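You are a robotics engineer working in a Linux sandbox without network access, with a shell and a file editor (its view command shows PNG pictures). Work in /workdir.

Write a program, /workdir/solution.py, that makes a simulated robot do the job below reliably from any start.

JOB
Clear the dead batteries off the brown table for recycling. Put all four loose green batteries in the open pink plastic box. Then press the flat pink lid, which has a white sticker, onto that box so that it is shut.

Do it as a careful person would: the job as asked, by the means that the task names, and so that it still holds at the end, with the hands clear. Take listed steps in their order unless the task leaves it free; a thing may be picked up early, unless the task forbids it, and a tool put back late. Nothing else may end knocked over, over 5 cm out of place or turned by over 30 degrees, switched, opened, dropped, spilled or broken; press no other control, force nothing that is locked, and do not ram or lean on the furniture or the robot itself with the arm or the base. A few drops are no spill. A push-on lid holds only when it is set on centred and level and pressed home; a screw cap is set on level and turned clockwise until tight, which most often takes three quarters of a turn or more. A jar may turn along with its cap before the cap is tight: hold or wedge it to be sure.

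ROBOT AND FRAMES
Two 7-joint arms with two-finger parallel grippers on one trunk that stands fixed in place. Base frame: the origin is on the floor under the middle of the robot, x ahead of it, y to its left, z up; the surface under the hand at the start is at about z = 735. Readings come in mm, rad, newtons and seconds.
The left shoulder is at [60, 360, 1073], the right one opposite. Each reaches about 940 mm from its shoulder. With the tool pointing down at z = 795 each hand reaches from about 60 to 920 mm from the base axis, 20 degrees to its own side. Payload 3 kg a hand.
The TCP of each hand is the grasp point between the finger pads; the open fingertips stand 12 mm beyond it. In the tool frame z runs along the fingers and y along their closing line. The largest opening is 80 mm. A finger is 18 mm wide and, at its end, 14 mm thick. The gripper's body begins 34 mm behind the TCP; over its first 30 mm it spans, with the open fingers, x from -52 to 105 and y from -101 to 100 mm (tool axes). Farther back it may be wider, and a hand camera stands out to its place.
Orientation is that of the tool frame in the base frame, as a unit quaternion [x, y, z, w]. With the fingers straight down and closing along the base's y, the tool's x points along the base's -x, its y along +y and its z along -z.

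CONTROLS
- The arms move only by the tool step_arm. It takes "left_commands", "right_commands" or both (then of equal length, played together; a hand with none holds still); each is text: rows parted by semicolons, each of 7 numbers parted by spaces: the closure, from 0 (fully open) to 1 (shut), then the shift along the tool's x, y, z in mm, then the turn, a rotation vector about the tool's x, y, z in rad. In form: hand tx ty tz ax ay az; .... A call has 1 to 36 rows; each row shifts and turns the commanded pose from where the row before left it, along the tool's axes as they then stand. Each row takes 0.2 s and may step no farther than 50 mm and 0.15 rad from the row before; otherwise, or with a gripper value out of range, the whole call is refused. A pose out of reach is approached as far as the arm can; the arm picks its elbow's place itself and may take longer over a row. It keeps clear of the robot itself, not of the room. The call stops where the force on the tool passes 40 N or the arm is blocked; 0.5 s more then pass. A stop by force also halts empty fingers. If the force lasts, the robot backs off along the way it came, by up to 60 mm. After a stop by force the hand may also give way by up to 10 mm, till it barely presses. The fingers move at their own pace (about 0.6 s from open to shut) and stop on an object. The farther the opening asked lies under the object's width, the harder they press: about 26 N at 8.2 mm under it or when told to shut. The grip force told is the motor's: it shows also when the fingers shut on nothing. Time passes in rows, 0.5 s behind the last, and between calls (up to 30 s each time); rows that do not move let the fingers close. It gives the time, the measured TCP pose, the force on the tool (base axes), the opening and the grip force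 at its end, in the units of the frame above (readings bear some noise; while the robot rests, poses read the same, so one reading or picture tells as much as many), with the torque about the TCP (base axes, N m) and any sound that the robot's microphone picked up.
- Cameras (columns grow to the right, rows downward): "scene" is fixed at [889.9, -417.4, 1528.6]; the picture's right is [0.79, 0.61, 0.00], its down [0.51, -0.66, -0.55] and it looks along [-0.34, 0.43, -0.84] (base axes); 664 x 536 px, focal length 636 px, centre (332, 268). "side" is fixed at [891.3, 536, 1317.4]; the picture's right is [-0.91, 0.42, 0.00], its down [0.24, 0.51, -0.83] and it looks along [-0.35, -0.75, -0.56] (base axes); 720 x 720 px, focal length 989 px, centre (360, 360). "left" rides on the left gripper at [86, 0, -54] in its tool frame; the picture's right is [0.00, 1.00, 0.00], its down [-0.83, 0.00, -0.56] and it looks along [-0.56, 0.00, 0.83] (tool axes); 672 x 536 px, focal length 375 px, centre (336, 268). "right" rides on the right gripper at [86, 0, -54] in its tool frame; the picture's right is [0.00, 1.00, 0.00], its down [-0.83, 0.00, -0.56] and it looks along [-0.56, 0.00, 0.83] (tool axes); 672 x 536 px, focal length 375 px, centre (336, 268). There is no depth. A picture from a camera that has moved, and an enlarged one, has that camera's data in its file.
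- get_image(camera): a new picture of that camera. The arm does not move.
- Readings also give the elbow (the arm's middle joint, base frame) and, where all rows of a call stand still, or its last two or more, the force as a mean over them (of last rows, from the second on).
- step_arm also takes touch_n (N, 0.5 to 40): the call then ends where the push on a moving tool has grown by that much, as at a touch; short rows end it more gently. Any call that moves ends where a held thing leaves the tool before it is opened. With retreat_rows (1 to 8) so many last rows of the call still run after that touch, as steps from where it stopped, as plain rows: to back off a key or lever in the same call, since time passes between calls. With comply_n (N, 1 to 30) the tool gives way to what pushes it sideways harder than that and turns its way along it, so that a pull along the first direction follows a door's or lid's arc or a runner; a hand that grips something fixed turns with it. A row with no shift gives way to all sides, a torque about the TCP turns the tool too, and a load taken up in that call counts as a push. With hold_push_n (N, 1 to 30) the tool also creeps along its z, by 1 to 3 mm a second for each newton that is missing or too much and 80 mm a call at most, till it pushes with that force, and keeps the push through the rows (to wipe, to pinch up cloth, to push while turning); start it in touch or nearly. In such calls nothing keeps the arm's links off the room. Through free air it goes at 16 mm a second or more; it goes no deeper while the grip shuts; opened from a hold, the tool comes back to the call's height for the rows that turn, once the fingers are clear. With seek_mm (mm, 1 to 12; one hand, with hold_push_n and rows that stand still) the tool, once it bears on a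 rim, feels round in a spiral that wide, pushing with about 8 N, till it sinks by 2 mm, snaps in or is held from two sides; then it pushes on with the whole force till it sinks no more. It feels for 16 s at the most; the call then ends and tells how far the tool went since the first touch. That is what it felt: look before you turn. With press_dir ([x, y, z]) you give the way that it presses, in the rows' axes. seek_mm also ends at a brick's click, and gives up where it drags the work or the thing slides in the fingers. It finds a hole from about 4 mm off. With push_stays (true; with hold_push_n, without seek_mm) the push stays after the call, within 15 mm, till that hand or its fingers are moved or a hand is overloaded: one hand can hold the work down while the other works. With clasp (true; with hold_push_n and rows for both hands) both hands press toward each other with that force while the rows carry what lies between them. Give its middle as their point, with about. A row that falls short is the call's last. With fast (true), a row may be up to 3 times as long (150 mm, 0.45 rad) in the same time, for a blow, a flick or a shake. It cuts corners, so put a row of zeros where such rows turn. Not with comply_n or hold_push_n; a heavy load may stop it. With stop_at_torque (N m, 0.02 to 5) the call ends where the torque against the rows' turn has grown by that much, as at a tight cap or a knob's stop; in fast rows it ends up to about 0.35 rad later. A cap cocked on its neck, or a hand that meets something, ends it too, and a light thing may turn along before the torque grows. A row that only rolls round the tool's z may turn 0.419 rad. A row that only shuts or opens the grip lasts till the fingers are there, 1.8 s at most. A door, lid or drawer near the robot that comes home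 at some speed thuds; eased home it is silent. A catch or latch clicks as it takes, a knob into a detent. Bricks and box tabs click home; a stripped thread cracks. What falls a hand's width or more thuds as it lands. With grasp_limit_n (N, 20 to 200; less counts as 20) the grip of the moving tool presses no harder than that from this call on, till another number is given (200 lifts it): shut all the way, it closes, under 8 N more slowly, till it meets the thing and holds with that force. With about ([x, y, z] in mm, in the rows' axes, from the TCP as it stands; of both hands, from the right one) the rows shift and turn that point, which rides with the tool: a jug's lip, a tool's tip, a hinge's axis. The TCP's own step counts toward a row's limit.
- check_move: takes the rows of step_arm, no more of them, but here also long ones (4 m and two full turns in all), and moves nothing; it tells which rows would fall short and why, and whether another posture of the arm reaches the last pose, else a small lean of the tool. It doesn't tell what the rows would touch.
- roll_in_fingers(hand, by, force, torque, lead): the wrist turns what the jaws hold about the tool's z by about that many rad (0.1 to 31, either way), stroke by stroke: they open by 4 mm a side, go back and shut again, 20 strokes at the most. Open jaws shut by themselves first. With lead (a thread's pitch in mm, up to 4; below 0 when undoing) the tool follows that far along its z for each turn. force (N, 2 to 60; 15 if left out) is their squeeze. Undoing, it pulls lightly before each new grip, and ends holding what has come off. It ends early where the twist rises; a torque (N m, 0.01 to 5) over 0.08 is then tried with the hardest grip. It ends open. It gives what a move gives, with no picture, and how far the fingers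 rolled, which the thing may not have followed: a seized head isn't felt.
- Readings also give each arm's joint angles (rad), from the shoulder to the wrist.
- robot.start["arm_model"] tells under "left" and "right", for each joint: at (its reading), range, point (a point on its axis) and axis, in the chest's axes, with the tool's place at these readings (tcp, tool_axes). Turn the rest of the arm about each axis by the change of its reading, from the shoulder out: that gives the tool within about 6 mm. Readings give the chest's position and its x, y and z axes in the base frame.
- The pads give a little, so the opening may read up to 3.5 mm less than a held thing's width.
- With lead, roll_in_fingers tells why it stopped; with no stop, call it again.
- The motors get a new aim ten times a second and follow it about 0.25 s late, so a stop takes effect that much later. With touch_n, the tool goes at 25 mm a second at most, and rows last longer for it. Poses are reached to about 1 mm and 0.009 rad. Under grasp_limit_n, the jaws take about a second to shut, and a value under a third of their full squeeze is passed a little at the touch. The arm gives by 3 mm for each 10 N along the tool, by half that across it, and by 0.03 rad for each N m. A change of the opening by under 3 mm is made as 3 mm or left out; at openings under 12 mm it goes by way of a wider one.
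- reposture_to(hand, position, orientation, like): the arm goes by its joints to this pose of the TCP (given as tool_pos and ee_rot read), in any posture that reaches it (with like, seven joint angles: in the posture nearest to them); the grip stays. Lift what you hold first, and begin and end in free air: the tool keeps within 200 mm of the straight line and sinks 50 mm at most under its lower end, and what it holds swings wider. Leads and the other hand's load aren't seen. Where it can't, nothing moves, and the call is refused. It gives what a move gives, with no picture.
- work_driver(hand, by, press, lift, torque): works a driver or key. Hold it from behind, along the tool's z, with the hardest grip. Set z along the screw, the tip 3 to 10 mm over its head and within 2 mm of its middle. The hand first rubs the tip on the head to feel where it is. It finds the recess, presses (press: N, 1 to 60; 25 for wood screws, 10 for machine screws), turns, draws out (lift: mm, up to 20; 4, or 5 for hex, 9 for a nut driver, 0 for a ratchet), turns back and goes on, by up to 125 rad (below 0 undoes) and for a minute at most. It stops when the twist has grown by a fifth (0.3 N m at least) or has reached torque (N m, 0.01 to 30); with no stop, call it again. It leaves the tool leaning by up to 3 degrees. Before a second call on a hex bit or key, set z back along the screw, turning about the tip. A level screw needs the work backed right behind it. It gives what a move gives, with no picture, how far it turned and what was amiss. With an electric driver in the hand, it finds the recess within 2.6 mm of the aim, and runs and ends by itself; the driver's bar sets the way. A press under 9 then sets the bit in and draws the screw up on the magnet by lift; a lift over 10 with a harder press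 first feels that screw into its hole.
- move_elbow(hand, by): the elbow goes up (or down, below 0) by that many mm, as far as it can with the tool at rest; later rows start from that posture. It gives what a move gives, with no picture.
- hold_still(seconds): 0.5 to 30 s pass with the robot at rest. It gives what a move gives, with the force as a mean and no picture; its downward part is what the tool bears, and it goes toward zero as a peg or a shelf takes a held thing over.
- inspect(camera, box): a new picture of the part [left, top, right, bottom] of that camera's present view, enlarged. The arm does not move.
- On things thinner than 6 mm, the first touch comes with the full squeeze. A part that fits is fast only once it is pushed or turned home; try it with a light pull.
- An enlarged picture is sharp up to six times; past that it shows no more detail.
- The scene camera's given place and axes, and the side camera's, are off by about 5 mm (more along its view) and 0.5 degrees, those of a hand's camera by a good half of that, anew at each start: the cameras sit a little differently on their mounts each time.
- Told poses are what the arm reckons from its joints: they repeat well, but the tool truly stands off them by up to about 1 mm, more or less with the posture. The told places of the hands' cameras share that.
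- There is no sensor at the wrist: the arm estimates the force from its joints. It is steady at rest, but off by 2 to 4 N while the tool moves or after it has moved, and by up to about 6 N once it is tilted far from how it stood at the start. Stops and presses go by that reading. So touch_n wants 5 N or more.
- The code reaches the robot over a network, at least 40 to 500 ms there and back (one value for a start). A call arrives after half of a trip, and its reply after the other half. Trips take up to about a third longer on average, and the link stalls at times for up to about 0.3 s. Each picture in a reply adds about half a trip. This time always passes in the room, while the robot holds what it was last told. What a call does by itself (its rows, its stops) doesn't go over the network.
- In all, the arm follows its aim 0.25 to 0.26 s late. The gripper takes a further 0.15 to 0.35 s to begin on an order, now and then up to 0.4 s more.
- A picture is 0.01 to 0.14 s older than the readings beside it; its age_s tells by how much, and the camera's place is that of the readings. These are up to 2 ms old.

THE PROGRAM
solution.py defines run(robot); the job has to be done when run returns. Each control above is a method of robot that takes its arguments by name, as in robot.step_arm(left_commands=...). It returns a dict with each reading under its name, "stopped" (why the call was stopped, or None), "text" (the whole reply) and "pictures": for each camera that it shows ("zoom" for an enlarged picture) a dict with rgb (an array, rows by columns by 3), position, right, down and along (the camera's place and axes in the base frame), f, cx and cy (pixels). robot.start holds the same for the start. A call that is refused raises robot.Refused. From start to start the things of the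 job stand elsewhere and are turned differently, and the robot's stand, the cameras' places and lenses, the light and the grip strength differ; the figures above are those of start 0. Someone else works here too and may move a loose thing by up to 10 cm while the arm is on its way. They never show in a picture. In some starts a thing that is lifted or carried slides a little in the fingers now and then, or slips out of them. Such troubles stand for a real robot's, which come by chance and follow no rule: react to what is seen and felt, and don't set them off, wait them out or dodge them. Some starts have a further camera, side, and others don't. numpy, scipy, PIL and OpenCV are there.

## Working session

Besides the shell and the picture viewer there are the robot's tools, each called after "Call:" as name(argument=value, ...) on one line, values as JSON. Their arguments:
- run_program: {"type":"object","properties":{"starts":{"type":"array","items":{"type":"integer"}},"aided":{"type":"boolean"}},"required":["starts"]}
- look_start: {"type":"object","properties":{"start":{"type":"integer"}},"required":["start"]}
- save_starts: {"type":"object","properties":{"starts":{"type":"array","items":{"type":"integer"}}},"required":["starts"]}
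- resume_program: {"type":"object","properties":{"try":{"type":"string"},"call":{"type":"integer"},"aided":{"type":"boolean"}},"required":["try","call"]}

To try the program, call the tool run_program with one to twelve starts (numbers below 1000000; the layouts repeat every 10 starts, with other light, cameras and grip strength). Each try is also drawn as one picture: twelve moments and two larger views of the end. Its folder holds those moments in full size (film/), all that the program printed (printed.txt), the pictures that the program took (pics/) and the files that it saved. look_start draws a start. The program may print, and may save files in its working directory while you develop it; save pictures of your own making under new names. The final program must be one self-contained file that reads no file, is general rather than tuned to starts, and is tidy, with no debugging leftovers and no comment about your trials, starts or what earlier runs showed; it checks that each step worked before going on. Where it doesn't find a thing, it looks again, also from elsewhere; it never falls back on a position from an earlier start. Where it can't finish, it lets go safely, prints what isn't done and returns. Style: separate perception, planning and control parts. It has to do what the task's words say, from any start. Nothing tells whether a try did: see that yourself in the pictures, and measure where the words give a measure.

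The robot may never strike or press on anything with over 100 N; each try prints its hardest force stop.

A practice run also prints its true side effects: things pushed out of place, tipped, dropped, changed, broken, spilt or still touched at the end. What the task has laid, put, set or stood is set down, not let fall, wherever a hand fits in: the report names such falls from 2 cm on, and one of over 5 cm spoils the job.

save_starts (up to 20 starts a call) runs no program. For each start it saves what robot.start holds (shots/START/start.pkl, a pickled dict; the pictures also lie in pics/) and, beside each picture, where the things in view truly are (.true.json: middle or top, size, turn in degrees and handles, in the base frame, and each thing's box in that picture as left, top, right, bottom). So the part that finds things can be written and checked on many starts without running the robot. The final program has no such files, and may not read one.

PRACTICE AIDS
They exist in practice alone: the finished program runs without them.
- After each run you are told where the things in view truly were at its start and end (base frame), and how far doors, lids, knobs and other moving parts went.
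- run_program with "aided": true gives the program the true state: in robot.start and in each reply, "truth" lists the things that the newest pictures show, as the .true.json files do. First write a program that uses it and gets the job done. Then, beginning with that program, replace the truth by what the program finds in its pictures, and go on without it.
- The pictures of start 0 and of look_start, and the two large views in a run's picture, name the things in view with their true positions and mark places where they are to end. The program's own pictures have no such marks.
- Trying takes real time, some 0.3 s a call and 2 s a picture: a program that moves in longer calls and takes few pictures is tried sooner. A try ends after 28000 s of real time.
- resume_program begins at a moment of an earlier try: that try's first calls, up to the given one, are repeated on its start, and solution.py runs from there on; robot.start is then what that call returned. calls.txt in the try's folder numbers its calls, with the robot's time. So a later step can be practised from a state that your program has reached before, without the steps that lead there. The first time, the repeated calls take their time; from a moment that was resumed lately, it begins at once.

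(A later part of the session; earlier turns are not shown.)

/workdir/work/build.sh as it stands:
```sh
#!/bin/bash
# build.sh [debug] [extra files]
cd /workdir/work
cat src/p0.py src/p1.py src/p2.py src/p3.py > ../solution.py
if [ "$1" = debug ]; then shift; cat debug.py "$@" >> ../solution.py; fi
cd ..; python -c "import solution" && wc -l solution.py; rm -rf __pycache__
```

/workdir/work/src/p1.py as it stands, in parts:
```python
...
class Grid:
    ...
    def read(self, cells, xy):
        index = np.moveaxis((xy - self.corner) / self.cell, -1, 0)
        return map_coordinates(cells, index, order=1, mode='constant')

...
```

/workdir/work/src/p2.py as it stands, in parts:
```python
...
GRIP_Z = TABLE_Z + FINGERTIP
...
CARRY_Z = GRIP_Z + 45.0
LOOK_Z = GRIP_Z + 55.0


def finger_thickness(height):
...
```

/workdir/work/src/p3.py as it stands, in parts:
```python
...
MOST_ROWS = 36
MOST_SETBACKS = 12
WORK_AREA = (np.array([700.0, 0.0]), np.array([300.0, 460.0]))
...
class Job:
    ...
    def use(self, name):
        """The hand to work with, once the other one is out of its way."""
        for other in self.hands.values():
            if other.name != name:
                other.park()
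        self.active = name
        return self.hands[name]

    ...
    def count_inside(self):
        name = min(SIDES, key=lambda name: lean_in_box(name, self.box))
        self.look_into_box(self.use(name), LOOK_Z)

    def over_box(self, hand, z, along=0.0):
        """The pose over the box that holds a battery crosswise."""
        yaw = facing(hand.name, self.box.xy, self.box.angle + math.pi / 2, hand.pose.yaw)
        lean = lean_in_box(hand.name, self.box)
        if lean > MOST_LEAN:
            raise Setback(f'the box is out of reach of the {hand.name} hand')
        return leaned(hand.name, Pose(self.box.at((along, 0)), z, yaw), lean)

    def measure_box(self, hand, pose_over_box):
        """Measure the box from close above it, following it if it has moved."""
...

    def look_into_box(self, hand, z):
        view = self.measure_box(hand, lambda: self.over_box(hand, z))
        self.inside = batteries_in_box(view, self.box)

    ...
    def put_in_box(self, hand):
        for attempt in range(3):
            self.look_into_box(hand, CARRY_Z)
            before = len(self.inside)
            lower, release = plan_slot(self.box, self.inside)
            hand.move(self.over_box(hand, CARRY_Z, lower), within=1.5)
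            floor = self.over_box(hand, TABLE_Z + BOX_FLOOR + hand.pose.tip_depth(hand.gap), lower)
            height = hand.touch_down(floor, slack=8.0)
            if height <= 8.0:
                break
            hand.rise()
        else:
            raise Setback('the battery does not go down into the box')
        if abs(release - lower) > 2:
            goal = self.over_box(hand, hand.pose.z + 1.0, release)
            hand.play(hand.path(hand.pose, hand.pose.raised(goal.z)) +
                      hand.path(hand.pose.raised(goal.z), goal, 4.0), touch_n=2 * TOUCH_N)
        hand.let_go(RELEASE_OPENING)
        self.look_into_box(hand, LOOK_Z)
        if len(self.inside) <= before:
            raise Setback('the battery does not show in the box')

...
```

Call:
run_program(starts=[20,22], aided=true)

```text
start 20: the program ran to its end; ended at 703 s after 407 calls; force stops 1, the hardest at 40 N; side effects: none; picture: runs/009_start20/film.png
truly, at the start (base frame, mm): battery middle [646.0, -209.0, 742.0], turned -70.0 degrees; plastic box middle [756.0, -105.0, 751.0], turned 170.0 degrees; battery middle [641.0, 76.0, 742.0], turned -20.0 degrees; battery middle [783.0, -198.0, 742.0], turned -45.0 degrees; battery middle [595.0, -20.0, 742.0], turned -90.0 degrees; box lid middle [778.0, 100.0, 737.0], turned -90.0 degrees; cross screwdriver middle [800.0, 260.0, 750.0], turned -20.0 degrees
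truly, at the end (base frame, mm): battery middle [811.0, -112.0, 746.0], turned -10.0 degrees; plastic box middle [761.0, -103.0, 751.0], turned 170.0 degrees; battery middle [771.0, -103.0, 746.0], turned -10.0 degrees; battery middle [679.0, -195.0, 742.0], turned -90.0 degrees; battery middle [798.0, -110.0, 746.0], turned 170.0 degrees
q0.85 [-35.6  -1. ]/-1d/q0.77 TRUE [-51.5   1. ] z746 [-9.6 -1. ] z746 [-1.7  0.4] z788 [-37.4   1.4] z746
       plan_slot [ 0.1 -5.7]
391 667.3s right n2  [ 760.2 -102.6  791.8] yaw 80.2 lean [0. 0.] gap 13.1 F [ 3.  -1.3 -0.7]   
392 669.5s right n17 [ 760.2 -102.8  765. ] yaw 80.2 lean [0. 0.] gap 13.0 F [1.5 1.3 0. ] {'touch_n': 6.0} stopped in row 8 (right hand): the force on the tool changed by as much as was asked; the commanded pose now l 
393 670.9s right n12 [ 760.5 -101.8  765.3] yaw 80.7 lean [0. 0.] gap 13.0 F [1.9 0.6 0.1] {'touch_n': 6.0} stopped in row 4 (right hand): the force on the tool changed by as much as was asked; the commanded pose now l 
394 672.2s right n3  [ 760.1 -102.5  791.8] yaw 80.6 lean [0. 0.] gap 13.0 F [ 1.6 -0.1 -2.2]   
Looking again, because the battery does not go down into the box.
       free_place [ 680. -195.]
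395 675.2s right n12 [ 679.7 -195.3  793.3] yaw 0.3 lean [-0.1 -0.2] gap 13.0 F [ 1.1  0.1 -1.9]   
396 679.8s right n18 [ 679.7 -194.1  747.3] yaw -0.2 lean [0.2 0.1] gap 13.0 F [ 2.1 -1.  -1. ] {'touch_n': 6.0} stopped in row 18 (right hand): the force on the tool changed by as much as was asked; the commanded pose now  
397 680.8s right n1  [ 679.8 -194.1  747.3] yaw -0.2 lean [0.2 0.1] gap 23.0 F [ 2.  -0.9 -0.9]   
398 682.2s right n4  [ 679.9 -194.   802.5] yaw -0.2 lean [0.2 0.1] gap 23.0 F [ 2.2 -0.1 -1.2]   
399 685.5s right n13 [ 399.4 -399.2 1000.6] yaw -0.1 lean [-0.2  0.1] gap 23.0 F [ 2.1  0.7 -2.6]   
400 688.1s left  n9  [ 520.   170.3 1050.2] yaw -0.1 lean [0.  0.1] gap 80.0 F [-2.3 -0.9 -0.1]   
401 LOOK left
       find_lid (776.6,100.2,89.8d q1.00) err[3.4 0.1 -0.2d]
       find_box (758.5,-102.7,170.3d q1.00) err[2.5 0.3 0.3d]
       loose_batteries (678.4,-194.5,177.0d q0.90) err[0.6 0.5 -3.0d]
402 691.8s right n9  [ 520.5 -169.9 1049.9] yaw 0.1 lean [ 0.1 -0.3] gap 80.0 F [ 1.4 -2.9 -0.8]   
403 LOOK right
       find_lid (774.5,97.6,89.5d q0.99) err[5.5 -2.4 -0.5d]
       find_box (756.5,-103.0,170.2d q1.00) err[4.5 0.0 0.2d]
       loose_batteries (676.4,-193.9,179.7d q0.92) err[2.6 1.1 -0.3d]
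404 695.3s left  n9  [ 399.2  399.1 1000. ] yaw -0.0 lean [0. 0.] gap 80.0 F [-0.7 -0.2  0.4]   
405 698.4s right n12 [ 757.8 -103.2  801.8] yaw 80.2 lean [-0.4  0.1] gap 80.0 F [1.5 0.6 0.3]   
406 LOOK right
       find_box None
Looking again, because the box is not where it was.
407 702.6s right n16 [ 398.4 -398.9  998.2] yaw -0.2 lean [ 0.5 -0. ] gap 80.0 F [ 2.6  1.  -0.8]   
Not done.

start 22: the program ran to its end; ended at 724 s after 477 calls; force stops 0; side effects: battery is still touched; picture: runs/009_start22/film.png
truly, at the start (base frame, mm): battery middle [546.0, -159.0, 742.0], turned -70.0 degrees; plastic box middle [580.0, -23.0, 751.0], turned -94.0 degrees; battery middle [541.0, 126.0, 742.0], turned -20.0 degrees; battery middle [683.0, -148.0, 742.0], turned -45.0 degrees; battery middle [495.0, 30.0, 742.0], turned -90.0 degrees; cross screwdriver middle [700.0, 310.0, 750.0], turned -20.0 degrees; box lid middle [678.0, 150.0, 737.0], turned -90.0 degrees; box lid middle [936.0, -106.0, 768.0], turned -91.0 degrees; pencil middle [928.0, -106.0, 743.0], turned -91.0 degrees; plastic box middle [938.0, -106.0, 751.0], turned -91.0 degrees; pencil middle [946.0, -106.0, 743.0], turned -91.0 degrees; eraser middle [928.0, 110.0, 745.0], turned -84.0 degrees
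truly, at the end (base frame, mm): battery middle [581.0, -76.0, 746.0], turned 86.0 degrees; plastic box middle [584.0, -26.0, 751.0], turned -94.0 degrees; battery middle [398.0, 399.0, 994.0], turned -90.0 degrees; battery middle [583.0, -23.0, 746.0], turned -94.0 degrees; battery middle [582.0, -62.0, 746.0], turned -94.0 degrees; cross screwdriver middle [700.0, 310.0, 750.0], turned -20.0 degrees
64.9] yaw -3.3 lean [0. 0.] gap 13.2 F [0.3 0.2 2.9] {'touch_n': 6.0} stopped in row 4 (left hand): the force on the tool changed by as much as was asked; the commanded pose now li 
464 705.2s left  n3  [584.  -26.7 792.2] yaw -3.3 lean [-0.3  0.1] gap 13.2 F [ 1.8 -0.4  0.4]   
465 706.2s left  n2  [585.4 -25.4 792.1] yaw -3.9 lean [ 0.1 -0. ] gap 13.2 F [ 0.5 -0.1  0.3]   
466 LOOK left
       INHAND [ 1.4 -0.7  5.1] tilt 90
       find_box (585.2,-25.2,86.4d q1.00) err[-1.2 -0.1 0.4d]
       batteries_in_box [-37.8  -1.2]/-1d/q0.85 [-52.8  -1.3]/-1d/q0.81 TRUE [-51.   2.] z746 [-0.9  1.1] z787 [2.1 2.3] z746 [-37.    1.9] z746
       plan_slot [-2.2 -5.7]
467 707.7s left  n2  [584.5 -27.2 792.7] yaw -3.4 lean [ 0.1 -0. ] gap 13.2 F [0.9 0.2 1.1]   
468 710.2s left  n17 [586.2 -28.1 764.8] yaw -3.4 lean [0. 0.] gap 13.2 F [1.1 0.  1.2] {'touch_n': 6.0} stopped in row 9 (left hand): the force on the tool changed by as much as was asked; the commanded pose now li 
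469 711.5s left  n12 [584.6 -27.5 764.8] yaw -3.7 lean [-0.1 -0.1] gap 13.2 F [ 0.5 -0.5  2.5] {'touch_n': 6.0} stopped in row 3 (left hand): the force on the tool changed by as much as was asked; the commanded pose now li 
470 712.7s left  n3  [584.7 -26.  792.2] yaw -3.7 lean [-0.1 -0.1] gap 13.2 F [ 1.3 -0.8  0.3]   
471 713.7s left  n2  [584.7 -26.  792.1] yaw -3.7 lean [-0.1 -0.1] gap 13.2 F [ 1.3 -0.6  0.1]   
472 LOOK left
       INHAND [ 1.7 -0.1  5.1] tilt 90
       find_box (585.4,-25.4,86.3d q1.00) err[-1.4 -0.3 0.3d]
       batteries_in_box [-37.6  -0.9]/-1d/q0.85 [-52.5  -0.8]/-1d/q0.83 TRUE [-50.7   1.1] z746 [-0.7  2.3] z787 [2.3 2.5] z746 [-36.8   2. ] z746
       plan_slot [-2.  -5.7]
473 715.1s left  n2  [585.1 -27.3 793. ] yaw -3.7 lean [-0.1 -0.1] gap 13.2 F [ 0.9 -0.1  0.1]   
474 717.3s left  n17 [586.  -27.6 764.8] yaw -3.7 lean [0.  0.3] gap 13.2 F [1.8 0.5 1.6] {'touch_n': 6.0} stopped in row 8 (left hand): the force on the tool changed by as much as was asked; the commanded pose now li 
475 718.7s left  n12 [585.  -27.4 764.7] yaw -3.7 lean [-0.1  0. ] gap 13.2 F [1.  0.2 2.8] {'touch_n': 6.0} stopped in row 4 (left hand): the force on the tool changed by as much as was asked; the commanded pose now li 
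476 719.9s left  n3  [584.8 -26.3 792.2] yaw -3.7 lean [-0.2 -0.1] gap 13.2 F [0.6 0.3 0.9]   
Looking again, because the battery does not go down into the box.
477 723.7s left  n16 [ 398.6  399.4 1000. ] yaw -0.1 lean [ 0.1 -0.1] gap 13.2 F [ 1.6 -1.   0. ]   
Not done.
```

```bash
cd /workdir; cut -c1-260 runs/009_start20/printed.txt | head -150
```

```text
  1   1.4s left  n4  [ 519.8  170.  1050.6] yaw -0.1 lean [ 0.1 -0. ] gap 80.0 F [-0.3  0.2 -1. ]   
  2 LOOK left
       calibrate_mount [0.94, 0.7, -4.38, -0.01, -0.14, 0.07]
       find_lid (775.6,100.4,89.9d q1.00) err[4.4 0.4 -0.1d]
       find_box (753.1,-104.8,170.0d q1.00) err[2.9 0.2 0.0d]
       loose_batteries (594.5,-19.4,179.1d q0.75) err[0.5 0.6 -0.9d] (642.5,76.3,69.6d q0.89) err[-1.5 0.3 -0.4d] (781.7,-197.6,-135.5d q0.91) err[1.3 0.4 -0.5d]
  3   4.6s right n5  [ 520.2 -170.2 1049.8] yaw 0.1 lean [ 0.  -0.1] gap 80.0 F [ 2.4 -0.1 -1.1]   
  4 LOOK right
       calibrate_mount [1.13, -0.52, 2.74, 0.09, 0.0, 0.01]
       find_lid (775.1,97.9,90.0d q0.98) err[4.9 -2.1 0.0d]
       find_box (751.8,-105.0,169.8d q1.00) err[4.2 -0.0 -0.2d]
       loose_batteries (592.3,-21.1,179.4d q0.86) err[2.7 -1.1 -0.6d] (644.0,-208.4,-160.7d q0.92) err[2.0 0.6 -0.7d] (638.7,76.0,68.7d q0.92) err[2.3 0.0 -1.3d] (778.0,-197.2,-136.2d q0.88) err[5.0 0.8 -1.2d]
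  5   8.7s left  n9  [399.  399.4 999.5] yaw 0.2 lean [ 0.1 -0.2] gap 80.0 F [-0.4  0.7 -0.3]   
  6  11.1s right n9  [ 643.9 -208.5  802.3] yaw 19.1 lean [-0.1  0.1] gap 31.8 F [ 1.1 -1.2  0.7]   
  7 LOOK right
       loose_batteries (646.4,-207.5,-159.9d q0.95) err[-0.8 1.3 0.1d]
       grip_battery xy [ 646.4 -207.5] open 32 width 14 room 9.0
  8  12.6s right n2  [ 646.9 -208.   788.4] yaw 20.0 lean [-0.   0.1] gap 31.8 F [ 0.  -1.8 -0.3]   
  9  16.1s right n14 [ 646.2 -206.6  747.3] yaw 20.0 lean [ 0.2 -0.2] gap 31.8 F [ 1.8 -0.8  0.9] {'touch_n': 6.0} stopped in row 14 (right hand): the force on the tool changed by as much as was asked; the commanded pose now  
 10  16.9s right n1  [ 646.2 -206.5  747.4] yaw 20.0 lean [ 0.2 -0.2] gap 31.8 F [ 1.6 -0.8  1.2]   
 11  18.2s right n1  [ 646.2 -206.5  747.3] yaw 20.0 lean [ 0.2 -0.2] gap 13.0 F [ 1.8 -0.7  0.9]   
 12  19.6s right n4  [ 646.5 -207.6  792.9] yaw 20.0 lean [ 0.2 -0.2] gap 13.0 F [ 1.1 -0.7 -0.8]   
 13  22.3s right n10 [ 752.5 -103.9  792. ] yaw 80.2 lean [0.  0.2] gap 13.0 F [ 1.  -0.7 -2.4]   
 14 LOOK right
       INHAND [ 1.  -0.7  4. ] tilt 90
       find_box (755.8,-104.7,169.9d q0.68) err[-0.2 0.3 -0.1d]
       batteries_in_box  TRUE [2.7 0.8] z788
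       plan_slot [-26. -26.]
 15  23.8s right n2  [ 781.1 -110.1  792.9] yaw 79.7 lean [ 0.1 -0.2] gap 13.0 F [ 0.7 -1.3 -2.3]   
 16  27.8s right n17 [ 782.1 -108.6  750.9] yaw 80.3 lean [-0.1 -0.1] gap 13.0 F [0.  0.2 1.6] {'touch_n': 6.0} stopped in row 17 (right hand): the force on the tool changed by as much as was asked; the commanded pose now  
 17  29.1s right n1  [ 781.9 -108.4  750.9] yaw 80.3 lean [-0.1 -0.1] gap 17.9 F [0.1 0.4 0.7]   
 18  30.5s right n4  [ 781.6 -108.4  802.6] yaw 80.3 lean [-0.1 -0.1] gap 17.9 F [ 0.5 -0.8 -1.4]   
 19  31.6s right n2  [ 755.7 -105.1  802.6] yaw 79.7 lean [0.  0.2] gap 17.9 F [ 4.4 -1.  -0.7]   
 20 LOOK right
       find_box (756.3,-104.3,170.2d q1.00) err[-0.6 0.8 0.2d]
       batteries_in_box [-23.7  -0.6]/-0d/q0.93 TRUE [-24.2   0.6] z746
 21  35.1s right n12 [592.3 -20.7 802.4] yaw -0.6 lean [0.2 0.2] gap 32.0 F [ 3.3 -2.  -0.6]   
 22 LOOK right
       loose_batteries (594.6,-19.8,180.0d q0.94) err[0.4 0.2 -0.0d]
       grip_battery xy [594.6 -19.8] open 32 width 14 room 9.0
 23  36.6s right n2  [594.3 -20.8 787.1] yaw -0.1 lean [-0.2 -0.1] gap 32.0 F [ 1.3  0.2 -1.7]   
 24  40.2s right n14 [595.3 -19.3 747.3] yaw -0.1 lean [-0.2 -0.1] gap 32.0 F [ 1.4 -0.4  0.1] {'touch_n': 6.0} stopped in row 14 (right hand): the force on the tool changed by as much as was asked; the commanded pose now  
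 25  41.1s right n1  [595.3 -19.3 747.3] yaw -0.1 lean [-0.2 -0.1] gap 32.0 F [ 1.1 -0.4  0.1]   
 26  42.3s right n1  [595.2 -19.4 747.4] yaw -0.1 lean [0.2 0.2] gap 13.1 F [ 1.3  0.1 -0.1]   
 27  43.8s right n4  [594.7 -18.9 792.9] yaw -0.0 lean [-0.1  0. ] gap 13.1 F [ 1.2 -0.4 -2.2]   
 28  46.9s right n12 [ 756.8 -104.9  792.6] yaw 79.9 lean [ 0.2 -0. ] gap 13.1 F [ 0.7 -1.2 -0.4]   
 29 LOOK right
       INHAND [ 1.1 -0.4  6.6] tilt 90
       find_box (756.6,-104.6,170.1d q0.68) err[-0.3 0.4 0.1d]
       batteries_in_box [-23.4   0.7]/-0d/q0.91 TRUE [-23.8   0.3] z746 [-0.6  1.3] z786
       plan_slot [ 11.8 -19.7]
 30  48.5s right n2  [ 744.9 -102.9  792.5] yaw 80.3 lean [0.2 0.1] gap 13.1 F [ 3.3 -0.9 -1.8]   
 31  52.5s right n17 [ 745.2 -101.8  752.7] yaw 80.3 lean [-0.3 -0.2] gap 13.1 F [ 1.1 -0.8  0.4] {'touch_n': 6.0} stopped in row 17 (right hand): the force on the tool changed by as much as was asked; the commanded pose now  
 32  54.9s right n9  [ 775.3 -108.5  753.4] yaw 79.8 lean [-0.2  0. ] gap 13.1 F [ 1.  -0.4 -1.7] {'touch_n': 12.0}  
 33  56.2s right n1  [ 775.3 -108.4  753.6] yaw 79.8 lean [-0.2  0. ] gap 18.2 F [ 1.  -0.4 -1.4]   
 34  57.7s right n4  [ 775.5 -108.2  801.9] yaw 79.8 lean [-0.2  0. ] gap 18.2 F [ 1.3  0.9 -0.6]   
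 35  58.7s right n2  [ 756.5 -104.8  802.4] yaw 80.3 lean [ 0.2 -0. ] gap 18.2 F [ 2.6 -0.7 -0.7]   
 36 LOOK right
       find_box (758.5,-105.0,170.3d q0.67) err[-0.9 0.7 0.3d]
       batteries_in_box [-20.    0.3]/-1d/q0.92 [-50.7  -0.1]/-1d/q0.94 TRUE [-51.5   1.3] z746 [-21.1   1.4] z746
 37  61.6s right n8  [642.   76.4 803.1] yaw 69.6 lean [0.2 0.3] gap 32.2 F [ 0.8 -2.  -0.4]   
 38 LOOK right
       loose_batteries (640.1,77.2,70.0d q0.95) err[-0.8 1.2 0.0d]
       grip_battery xy [640.1  77.2] open 32 width 14 room 9.0
 39  63.0s right n2  [641.   77.1 787.6] yaw 69.6 lean [-0.2  0. ] gap 32.2 F [ 1.2  1.1 -0.2]   
 40  66.5s right n14 [639.7  76.8 747. ] yaw 70.2 lean [-0.3 -0. ] gap 32.2 F [-0.9  0.4  1.2] {'touch_n': 6.0} stopped in row 14 (right hand): the force on the tool changed by as much as was asked; the commanded pose now  
 41  67.4s right n1  [639.8  76.8 747.1] yaw 70.2 lean [-0.2  0. ] gap 32.2 F [-0.9  0.4  1.2]   
 42  68.7s right n1  [639.5  77.1 747.1] yaw 70.2 lean [ 0.1 -0.3] gap 13.1 F [-0.5 -0.9  0.3]   
 43  70.1s right n4  [640.   77.  793.5] yaw 70.2 lean [ 0.1 -0.3] gap 13.1 F [ 0.1  1.  -3. ]   
 44  72.5s right n8  [ 758.6 -104.7  790.9] yaw 80.3 lean [0.1 0.4] gap 13.1 F [ 0.7  0.3 -0.5]   
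 45 LOOK right
       INHAND [ 0.3 -0.5  4.9] tilt 91
       find_box (758.3,-105.0,170.5d q1.00) err[-0.8 0.9 0.5d]
       batteries_in_box [-20.9   2.4]/-3d/q0.85 [-51.6  -0.8]/-1d/q0.92 TRUE [-51.7   1.4] z746 [-0.7 -0.1] z786 [-21.3   1.5] z746
       plan_slot [15.5 -5.7]
 46  74.1s right n2  [ 743.8 -102.4  792.9] yaw 80.6 lean [-0.4 -0.5] gap 13.1 F [ 1.6 -0.6 -1.1]   
 47  78.5s right n17 [ 743.3 -102.6  750.9] yaw 80.6 lean [0.1 0.4] gap 13.1 F [1.7 0.3 0.5] {'touch_n': 6.0} stopped in row 17 (right hand): the force on the tool changed by as much as was asked; the commanded pose now  
 48  80.5s right n7  [ 763.3 -105.7  752. ] yaw 80.6 lean [-0.3 -0.2] gap 13.1 F [ 0.4 -2.  -0.7] {'touch_n': 12.0}  
 49  81.8s right n1  [ 763.4 -105.8  752.1] yaw 80.6 lean [-0.1 -0.2] gap 18.1 F [ 0.5 -1.9 -0.4]   
 50  83.2s right n4  [ 763.2 -106.   802.2] yaw 80.6 lean [-0.1 -0.2] gap 18.1 F [ 2.3 -0.5 -1.4]   
 51  84.3s right n2  [ 758.7 -104.6  803.4] yaw 80.0 lean [0.2 0.1] gap 18.1 F [ 1.9 -0.5 -0.9]   
 52 LOOK right
       find_box (759.1,-104.7,170.4d q1.00) err[-1.3 0.1 0.4d]
       batteries_in_box [-4.7 -1.1]/0d/q0.95 [-50.6  -0.7]/-1d/q0.85 [-35.3   0.1]/-2d/q0.77 TRUE [-51.8   0.6] z746 [-5.1  0.4] z746 [-37.6   1. ] z746
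 53  86.9s right n6  [ 781.9 -197.9  801.1] yaw 44.8 lean [-0.1 -0. ] gap 32.2 F [ 0.7  0.6 -0.3]   
 54 LOOK right
       loose_batteries (782.1,-197.9,45.2d q0.94) err[0.6 0.7 0.2d]
       grip_battery xy [ 782.1 -197.9] open 32 width 14 room 9.0
 55  88.3s right n2  [ 781.9 -197.4  787.7] yaw 44.9 lean [-0.1 -0. ] gap 32.2 F [ 2.1 -0.6 -0.9]   
 56  91.8s right n14 [ 782.5 -198.3  747.2] yaw 45.4 lean [-0.1 -0. ] gap 32.2 F [0.2 0.4 1.8] {'touch_n': 6.0} stopped in row 14 (right hand): the force on the tool changed by as much as was asked; the commanded pose now  
 57  92.7s right n1  [ 782.6 -198.3  747.2] yaw 45.4 lean [-0.1 -0. ] gap 32.2 F [0.2 0.4 1.7]   
 58  93.9s right n1  [ 782.6 -198.3  747.2] yaw 45.4 lean [-0.1 -0. ] gap 13.1 F [0.2 0.5 1.5]   
 59  95.4s right n4  [ 782.3 -198.4  792.5] yaw 45.4 lean [-0.1 -0. ] gap 13.1 F [ 1.8 -0.7 -1.6]   
 60  97.2s right n6  [ 759.  -104.5  793.2] yaw 80.2 lean [0.2 0.1] gap 13.1 F [ 2.7 -2.1 -0.7]   
 61 LOOK right
       INHAND [ 0.3 -1.   5.2] tilt 90
       find_box (758.8,-104.8,170.4d q1.00) err[-1.2 0.4 0.4d]
       batteries_in_box [-50.4  -1.3]/-1d/q0.85 [-35.4  -0.3]/-2d/q0.75 TRUE [-52.    0.5] z746 [-5.3  0.3] z746 [-1.2  0. ] z788 [-37.9   0.9] z746
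       plan_slot [ 0.8 -5.7]
 62  98.9s right n2  [ 758.7 -104.8  792.4] yaw 80.6 lean [-0.1  0.1] gap 13.1 F [ 3.1 -0.4 -1.5]   
 63 101.1s right n17 [ 757.9 -104.6  765.1] yaw 80.6 lean [-0.1  0.1] gap 13.0 F [ 1.  -0.3  1.1] {'touch_n': 6.0} stopped in row 8 (right hand): the force on the tool changed by as much as was asked; the commanded pose now l 
 64 103.0s right n12 [ 759.7 -104.4  764.8] yaw 80.0 lean [ 0.2 -0.3] gap 13.0 F [ 1.9 -0.5  1.2] {'touch_n': 6.0} stopped in row 5 (right hand): the force on the tool changed by as much as was asked; the commanded pose now l 
 65 104.2s right n3  [ 758.2 -105.2  791.6] yaw 80.0 lean [ 0.1 -0.2] gap 13.0 F [ 2.1  0.  -2.2]   
 66 105.3s right n2  [ 758.9 -104.5  792.6] yaw 80.5 lean [-0.1  0.1] gap 13.0 F [ 1.4 -0.3 -2.2]   
 67 LOOK right
       INHAND [ 0.5 -0.2  4.6] tilt 90
       find_box (759.0,-105.0,170.3d q0.85) err[-0.0 -0.0 0.3d]
       batteries_in_box [-50.5  -1.5]/-0d/q0.85 [-35.4  -0.6]/-2d/q0.75 TRUE [-51.8   0.3] z746 [-7.  -0.2] z746 [0. 0.] z788 [-37.6   0.7] z746
       plan_slot [ 0.5 -5.7]
 68 107.0s right n2  [ 759.  -104.5  792.7] yaw 80.6 lean [-0.1  0.1] gap 13.0 F [ 1.3 -0.4 -2.1]   
 69 109.2s right n17 [ 758.4 -105.6  765. ] yaw 80.0 lean [-0.1  0.1] gap 13.0 F [-0.2  0.2 -1.5] {'touch_n': 6.0} stopped in row 8 (right hand): the force on the tool changed by as much as was asked; the commanded pose now l 
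 70 110.7s right n12 [ 758.7 -104.5  764.9] yaw 80.5 lean [ 0.3 -0.2] gap 13.0 F [ 0.3 -0.3 -0.7] {'touch_n': 6.0} stopped in row 4 (right hand): the force on the tool changed by as much as was asked; the commanded pose now l 
 71 111.9s right n3  [ 757.7 -104.5  791.5] yaw 80.5 lean [ 0.3 -0.3] gap 13.0 F [ 1.7  0.9 -1.5]   
 72 113.0s right n2  [ 759.2 -105.3  792.8] yaw 80.0 lean [-0.1  0.1] gap 13.0 F [ 1.9  0.5 -0.2]   
 73 LOOK right
       INHAND [ 0.6 -0.9  4.8] tilt 90
       find_box (758.9,-104.5,170.5d q1.00) err[-0.5 0.2 0.5d]
       batteries_in_box [-50.4  -1.2]/-1d/q0.85 [-35.4  -0.1]/-2d/q0.75 TRUE [-52.   1.] z746 [-8.2  0.2] z746 [-1.3  1.3] z788 [-37.8   1.3] z746
       plan_slot [ 0.7 -5.7]
 74 114.7s right n2  [ 758.5 -104.1  792.3] yaw 80.5 lean [-0.1  0.1] gap 13.0 F [ 2.4 -1.2  0.2]   
 75 117.3s right n17 [ 759.2 -103.8  765. ] yaw 80.5 lean [0.2 0.1] gap 13.0 F [ 1.5 -0.2  1.4] {'touch_n': 6.0} stopped in row 10 (right hand): the force on the tool changed by as much as was asked; the commanded pose now  
 76 118.8s right n12 [ 758.2 -104.9  765. ] yaw 80.5 lean [-0.3 -0.2] gap 13.0 F [2.5 0.2 1. ] {'touch_n': 6.0} stopped in row 5 (right hand): the force on the tool changed by as much as was asked; the commanded pose now l 
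 77 120.1s right n3  [ 756.6 -105.4  791.8] yaw 80.5 lean [-0.3 -0.2] gap 13.0 F [ 3.  -0.6 -1.9]   
Looking again, because the battery does not go down into the box.
       free_place [ 622.5 -100. ]
 78 123.2s right n12 [624.  -99.8 792.6] yaw 0.2 lean [-0.2  0.2] gap 13.0 F [ 3.6 -0.3 -1. ]   
 79 127.3s right n18 [622.  -99.5 747. ] yaw -0.2 lean [ 0.1 -0.2] gap 13.0 F [ 0.7 -2.1  0.6] {'touch_n': 6.0} stopped in row 18 (right hand): the force on the tool changed by as much as was asked; the commanded pose now  
 80 128.4s right n1  [622.  -99.5 747.1] yaw -0.2 lean [ 0.1 -0.2] gap 22.9 F [ 0.6 -1.8  0.6]   
 81 129.8s right n4  [ 621.7 -100.   802.2] yaw -0.3 lean [ 0.2 -0.2] gap 22.9 F [ 0.9  0.7 -1. ]   
 82 133.3s right n14 [ 401.3 -401.6  998.9] yaw 0.5 lean [0.1 0.3] gap 22.9 F [ 2.   0.6 -2.5]   
 83 135.9s left  n9  [ 519.5  169.9 1049.3] yaw -0.1 lean [0.  0.1] gap 80.0 F [-0.3  0.5 -0.1]   
 84 LOOK left
       find_lid (777.0,100.2,89.8d q0.99) err[3.0 0.1 -0.2d]
       find_box (756.6,-104.4,170.5d q1.00) err[3.4 0.6 0.5d]
       loose_batteries (621.5,-98.9,179.1d q0.91) err[1.5 1.1 -0.9d]
 85 139.6s right n9  [ 522.  -169.7 1049.3] yaw -0.3 lean [-0.3 -0.2] gap 80.0 F [ 0.8 -2.3 -1.8]   
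 86 LOOK right
       find_lid (774.2,97.6,89.7d q1.00) err[5.7 -2.5 -0.3d]
       find_box (755.0,-104.9,170.4d q1.00) err[5.0 0.0 0.4d]
       loose_batteries (621.1,-99.2,179.2d q0.91) err[1.9 0.7 -0.8d]
 87 143.3s left  n9  [ 399.8  399.2 1000.7] yaw -0.1 lean [0. 0.] gap 80.0 F [-0.9 -0.3  0.9]   
 88 146.4s right n12 [ 756.3 -104.6  802.5] yaw 80.7 lean [ 0.2 -0. ] gap 80.0 F [ 1.1 -1.2 -2.2]   
 89 LOOK right
       find_box (759.3,-105.1,170.5d q0.71) err[0.2 0.7 0.5d]
       batteries_in_box [-7.7 -0.4]/-0d/q0.93 [-50.   -1.1]/-1d/q0.86 [-34.9  -0.4]/-2d/q0.80 TRUE [-51.5   0.4] z746 [-6.7 -0.2] z746 [-37.3   0.8] z746
 90 150.1s right n12 [622.  -98.1 802.6] yaw -1.1 lean [0.3 0.1] gap 32.3 F [ 2.9 -1.2 -2. ]   
 91 LOOK right
       loose_batteries (623.0,-99.9,179.7d q0.97) err[0.0 0.1 -0.3d]
       grip_battery xy [623.  -99.9] open 32 width 14 room 9.0
 92 151.5s right n2  [ 623.  -100.3  787.3] yaw -0.0 lean [-0.2  0.1] gap 32.3 F [ 1.8 -0.9 -0.9]   
```

```bash
cd /workdir; python - <<'E'
import re
p='work/src/p2.py'; s=open(p).read()
s=s.replace("LOOK_Z = GRIP_Z + 55.0\n","LOOK_Z = GRIP_Z + 55.0\nOVERLOOK_Z = GRIP_Z + 90.0\n")
open(p,'w').write(s)
p='work/src/p3.py'; s=open(p).read()
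s=s.replace("self.look_into_box(self.use(name), LOOK_Z)","self.look_into_box(self.use(name))")
s=s.replace("""    def look_into_box(self, hand, z):
        view = self.measure_box(hand, lambda: self.over_box(hand, z))""","""    def look_into_box(self, hand):
        view = self.measure_box(hand, lambda: self.over_box(hand, OVERLOOK_Z))""")
s=s.replace("self.look_into_box(hand, CARRY_Z)","self.look_into_box(hand)").replace("self.look_into_box(hand, LOOK_Z)","self.look_into_box(hand)")
s=s.replace("MOST_SETBACKS = 12","MOST_SETBACKS = 4")
open(p,'w').write(s)
E
work/build.sh debug
```

```text
1218 solution.py
```

Call:
run_program(starts=[20,22], aided=true)

```text
start 20: the program ran to its end; ended at 199 s after 116 calls; force stops 0; side effects: none; picture: runs/010_start20/film.png
truly, at the start (base frame, mm): battery middle [646.0, -209.0, 742.0], turned -70.0 degrees; plastic box middle [756.0, -105.0, 751.0], turned 170.0 degrees; battery middle [641.0, 76.0, 742.0], turned -20.0 degrees; battery middle [783.0, -198.0, 742.0], turned -45.0 degrees; battery middle [595.0, -20.0, 742.0], turned -90.0 degrees; box lid middle [778.0, 100.0, 737.0], turned -90.0 degrees; cross screwdriver middle [800.0, 260.0, 750.0], turned -20.0 degrees
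truly, at the end (base frame, mm): battery middle [807.0, -112.0, 746.0], turned -11.0 degrees; plastic box middle [761.0, -103.0, 751.0], turned 169.0 degrees; battery middle [777.0, -108.0, 746.0], turned -11.0 degrees; battery middle [734.0, -100.0, 746.0], turned -10.0 degrees; battery middle [793.0, -108.0, 746.0], turned -11.0 degrees
 [-0.3  0.1 -0.4]   
 96 169.8s right n16 [ 756.4 -106.   792.2] yaw -10.0 lean [0.  0.2] gap 80.0 F [0.7 0.3 0.1]   
 97 LOOK right
       find_box (759.2,-105.1,170.2d q1.00) err[-0.0 1.0 0.2d]
 98 172.1s right n6  [632.9   3.  802.1] yaw -0.0 lean [-0.1 -0.1] gap 80.0 F [ 0.5 -0.5 -1.5]   
 99 LOOK right
       find_lid (631.9,4.1,0.3d q0.96) err[0.1 0.1 0.3d]
       grip_lid xy [631.9   2.1] open 80 width 74 room 2.9
100 173.7s right n2  [632.2   1.6 787.4] yaw 0.5 lean [-0.1 -0.1] gap 80.0 F [ 1.3 -1.8 -0.9]   
101 177.3s right n14 [632.5   2.3 747.6] yaw -0.0 lean [0.3 0.1] gap 80.0 F [ 1.6 -1.   0.6] {'touch_n': 6.0} stopped in row 14 (right hand): the force on the tool changed by as much as was asked; the commanded pose now  
102 178.2s right n1  [632.5   2.3 747.6] yaw -0.0 lean [0.3 0.1] gap 80.0 F [ 1.4 -1.1  0.9]   
103 179.9s right n1  [632.5   2.2 747.5] yaw 0.5 lean [0.3 0.1] gap 73.0 F [ 1.1 -1.3  0.1]   
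104 181.4s right n4  [632.2   2.3 792.7] yaw 0.5 lean [0.3 0.1] gap 73.0 F [ 1.4 -0.2 -1.6]   
105 LOOK right
       find_hold base [-0.4  2.  14. ] room [632.7   4.3 778.7] ypr [ 0.9  0.3 -0.9] (632.7,4.3,0.9d q0.00) err[-0.7 0.3 -0.1d][([632.0, 2.0, 782.0], 1)]
106 183.5s right n6  [ 758.7 -106.   795.5] yaw -10.1 lean [-0.4 -0.1] gap 73.0 F [ 0.7 -0.6 -1.7]   
107 LOOK right
       find_hold base [-0.6  1.9 14. ] room [ 759.6 -104.2  781.5] ypr [-9.7  0.9 -1.1] (759.6,-104.2,-9.7d q0.00) err[-1.2 0.0 0.3d][([758.0, -106.0, 785.0], 1)]
       box_under_lid (759.1,-105.6,169.9d q0.67) err[-0.1 0.4 -0.1d]
       seating_pose (array([ 758.1, -107. ,  781. ]), -10.3, array([0.7, 0.8]))
108 184.9s right n2  [ 758.6 -107.   787.8] yaw -10.1 lean [0.9 0.8] gap 73.0 F [ 1.4 -0.8 -0.8]   
109 186.9s right n7  [ 758.3 -106.3  780.1] yaw -10.7 lean [0.7 0.9] gap 73.0 F [ 1.2 -0.8  2.5] {'touch_n': 6.0}  
110 189.2s right n8  [ 760.7 -105.2  776.5] yaw -10.4 lean [1.3 0.9] gap 73.0 F [-3.4 -2.9 20.5] {'hold_push_n': 22.0}  ['heard: snap']
111 190.2s right n2  [ 761.1 -104.9  776.5] yaw -10.6 lean [1.5 0.9] gap 73.0 F [-1.8 -2.2 20. ]   
112 192.3s right n1  [ 761.  -105.   776.7] yaw -10.6 lean [1.5 0.9] gap 80.0 F [ 0.9 -0.3 -0.9]   
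113 193.6s right n3  [ 758.7 -105.8  788.5] yaw -10.6 lean [1.1 0.6] gap 80.0 F [ 0.5 -1.1 -1.4]   
114 194.6s right n2  [ 760.4 -105.5  803.1] yaw -10.6 lean [1.3 0.9] gap 80.0 F [ 1.5 -1.8 -3. ]   
115 LOOK right
116 198.8s right n16 [ 400.7 -400.7  999.7] yaw -0.3 lean [0.  0.2] gap 80.0 F [ 2.5 -0.6 -2.5]   
Done.

start 22: the program ran to its end; ended at 141 s after 89 calls; force stops 1, the hardest at 40 N; side effects: none; picture: runs/010_start22/film.png
truly, at the start (base frame, mm): battery middle [546.0, -159.0, 742.0], turned -70.0 degrees; plastic box middle [580.0, -23.0, 751.0], turned -94.0 degrees; battery middle [541.0, 126.0, 742.0], turned -20.0 degrees; battery middle [683.0, -148.0, 742.0], turned -45.0 degrees; battery middle [495.0, 30.0, 742.0], turned -90.0 degrees; cross screwdriver middle [700.0, 310.0, 750.0], turned -20.0 degrees; box lid middle [678.0, 150.0, 737.0], turned -90.0 degrees; box lid middle [936.0, -106.0, 768.0], turned -91.0 degrees; pencil middle [928.0, -106.0, 743.0], turned -91.0 degrees; plastic box middle [938.0, -106.0, 751.0], turned -91.0 degrees; pencil middle [946.0, -106.0, 743.0], turned -91.0 degrees; eraser middle [928.0, 110.0, 745.0], turned -84.0 degrees
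truly, at the end (base frame, mm): battery middle [584.0, -46.0, 746.0], turned 86.0 degrees; plastic box middle [584.0, -25.0, 751.0], turned -94.0 degrees; battery middle [584.0, 4.0, 746.0], turned -93.0 degrees; battery middle [584.0, -12.0, 746.0], turned 86.0 degrees; battery middle [583.0, -30.0, 746.0], turned 86.0 degrees; cross screwdriver middle [700.0, 310.0, 750.0], turned -20.0 degrees
.2 F [-1.1 -1.2 -0.3]   
 69 112.7s left  n16 [580.5 -23.6 792.9] yaw -93.4 lean [-0.  -0.2] gap 80.0 F [-1.  -0.9  1.5]   
 70 LOOK left
       find_box (581.9,-24.6,86.5d q1.00) err[-0.5 1.0 -0.5d]
 71 115.0s left  n7  [678.5 151.1 802.9] yaw -89.8 lean [0.1 0.2] gap 80.0 F [-0.6  0.5  1.1]   
 72 LOOK left
       find_lid (680.8,150.0,89.9d q0.94) err[0.0 0.8 -0.1d]
       grip_lid xy [678.8 150. ] open 80 width 74 room 2.9
 73 116.4s left  n2  [678.9 150.  787.8] yaw -90.0 lean [0.1 0.2] gap 80.0 F [-0.9 -0.5  1.9]   
 74 120.0s left  n14 [679.9 149.5 747.3] yaw -90.5 lean [-0.  -0.3] gap 80.0 F [-0.2 -0.2  2.4] {'touch_n': 6.0} stopped in row 14 (left hand): the force on the tool changed by as much as was asked; the commanded pose now l 
 75 120.8s left  n1  [678.5 149.  747.5] yaw -90.4 lean [-0.  -0.3] gap 80.0 F [ 1.  -0.2  1.8]   
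 76 122.5s left  n1  [678.6 149.5 747.5] yaw -90.5 lean [-0.  -0.3] gap 73.0 F [ 0.1 -0.2  1.7]   
 77 123.9s left  n4  [678.8 149.3 792.2] yaw -90.5 lean [-0.  -0.3] gap 73.0 F [-0.1 -1.1  2.3]   
 78 LOOK left
       find_hold base [-0.8  1.9 14.2] room [680.7 148.4 778. ] ypr [-90.    0.2  -0.7] (680.7,148.4,-90.0d q0.00) err[-0.6 0.7 0.0d][([678.0, 149.0, 781.0], 1)]
 79 126.2s left  n7  [582.7 -25.1 796.3] yaw -93.3 lean [-0.1 -0.2] gap 73.0 F [0.9 0.  1.5]   
 80 LOOK left
       find_hold base [-0.9  2.  14.2] room [584.6 -26.1 782.1] ypr [-92.7   0.3  -0.8] (584.6,-26.1,-92.7d q0.00) err[-2.0 0.7 0.3d][([582.0, -24.0, 785.0], 1)]
       box_under_lid (581.5,-24.8,86.2d q0.75) err[-0.7 0.6 -0.8d]
       seating_pose (array([579.9, -23.5, 781.2]), -94.1, array([ 0.7, -0.4]))
 81 127.4s left  n2  [579.9 -23.1 788.4] yaw -94.1 lean [ 0.7 -0.4] gap 73.0 F [1.4 0.8 1.6]   
 82 129.6s left  n8  [580.2 -23.3 780.3] yaw -94.1 lean [ 0.8 -0.4] gap 73.0 F [0.3 1.3 5.1] {'touch_n': 6.0}  
 83 131.8s left  n8  [582.1 -25.  777.9] yaw -94.1 lean [ 1.1 -0.7] gap 73.0 F [-1.2  2.3 20.6] {'hold_push_n': 22.0}  ['heard: snap']
 84 132.8s left  n2  [582.3 -25.1 777.9] yaw -94.1 lean [ 1.1 -0.7] gap 73.0 F [-0.6  1.6 20.4]   
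 85 134.6s left  n1  [582.2 -25.  778. ] yaw -94.1 lean [ 1.1 -0.7] gap 80.0 F [ 0.5 -1.   1.9]   
 86 135.8s left  n3  [580.1 -23.6 791.3] yaw -94.1 lean [ 0.7 -0.1] gap 80.0 F [ 0.4 -0.4  2.3]   
 87 136.8s left  n2  [582.4 -25.  802.4] yaw -94.1 lean [ 0.9 -0.7] gap 80.0 F [ 0.4 -0.4  0.7]   
 88 LOOK left
 89 140.9s left  n16 [397.9 399.4 998.6] yaw 0.1 lean [ 0.  -0.2] gap 80.0 F [ 1.  -0.9  1. ]   
Done.
```

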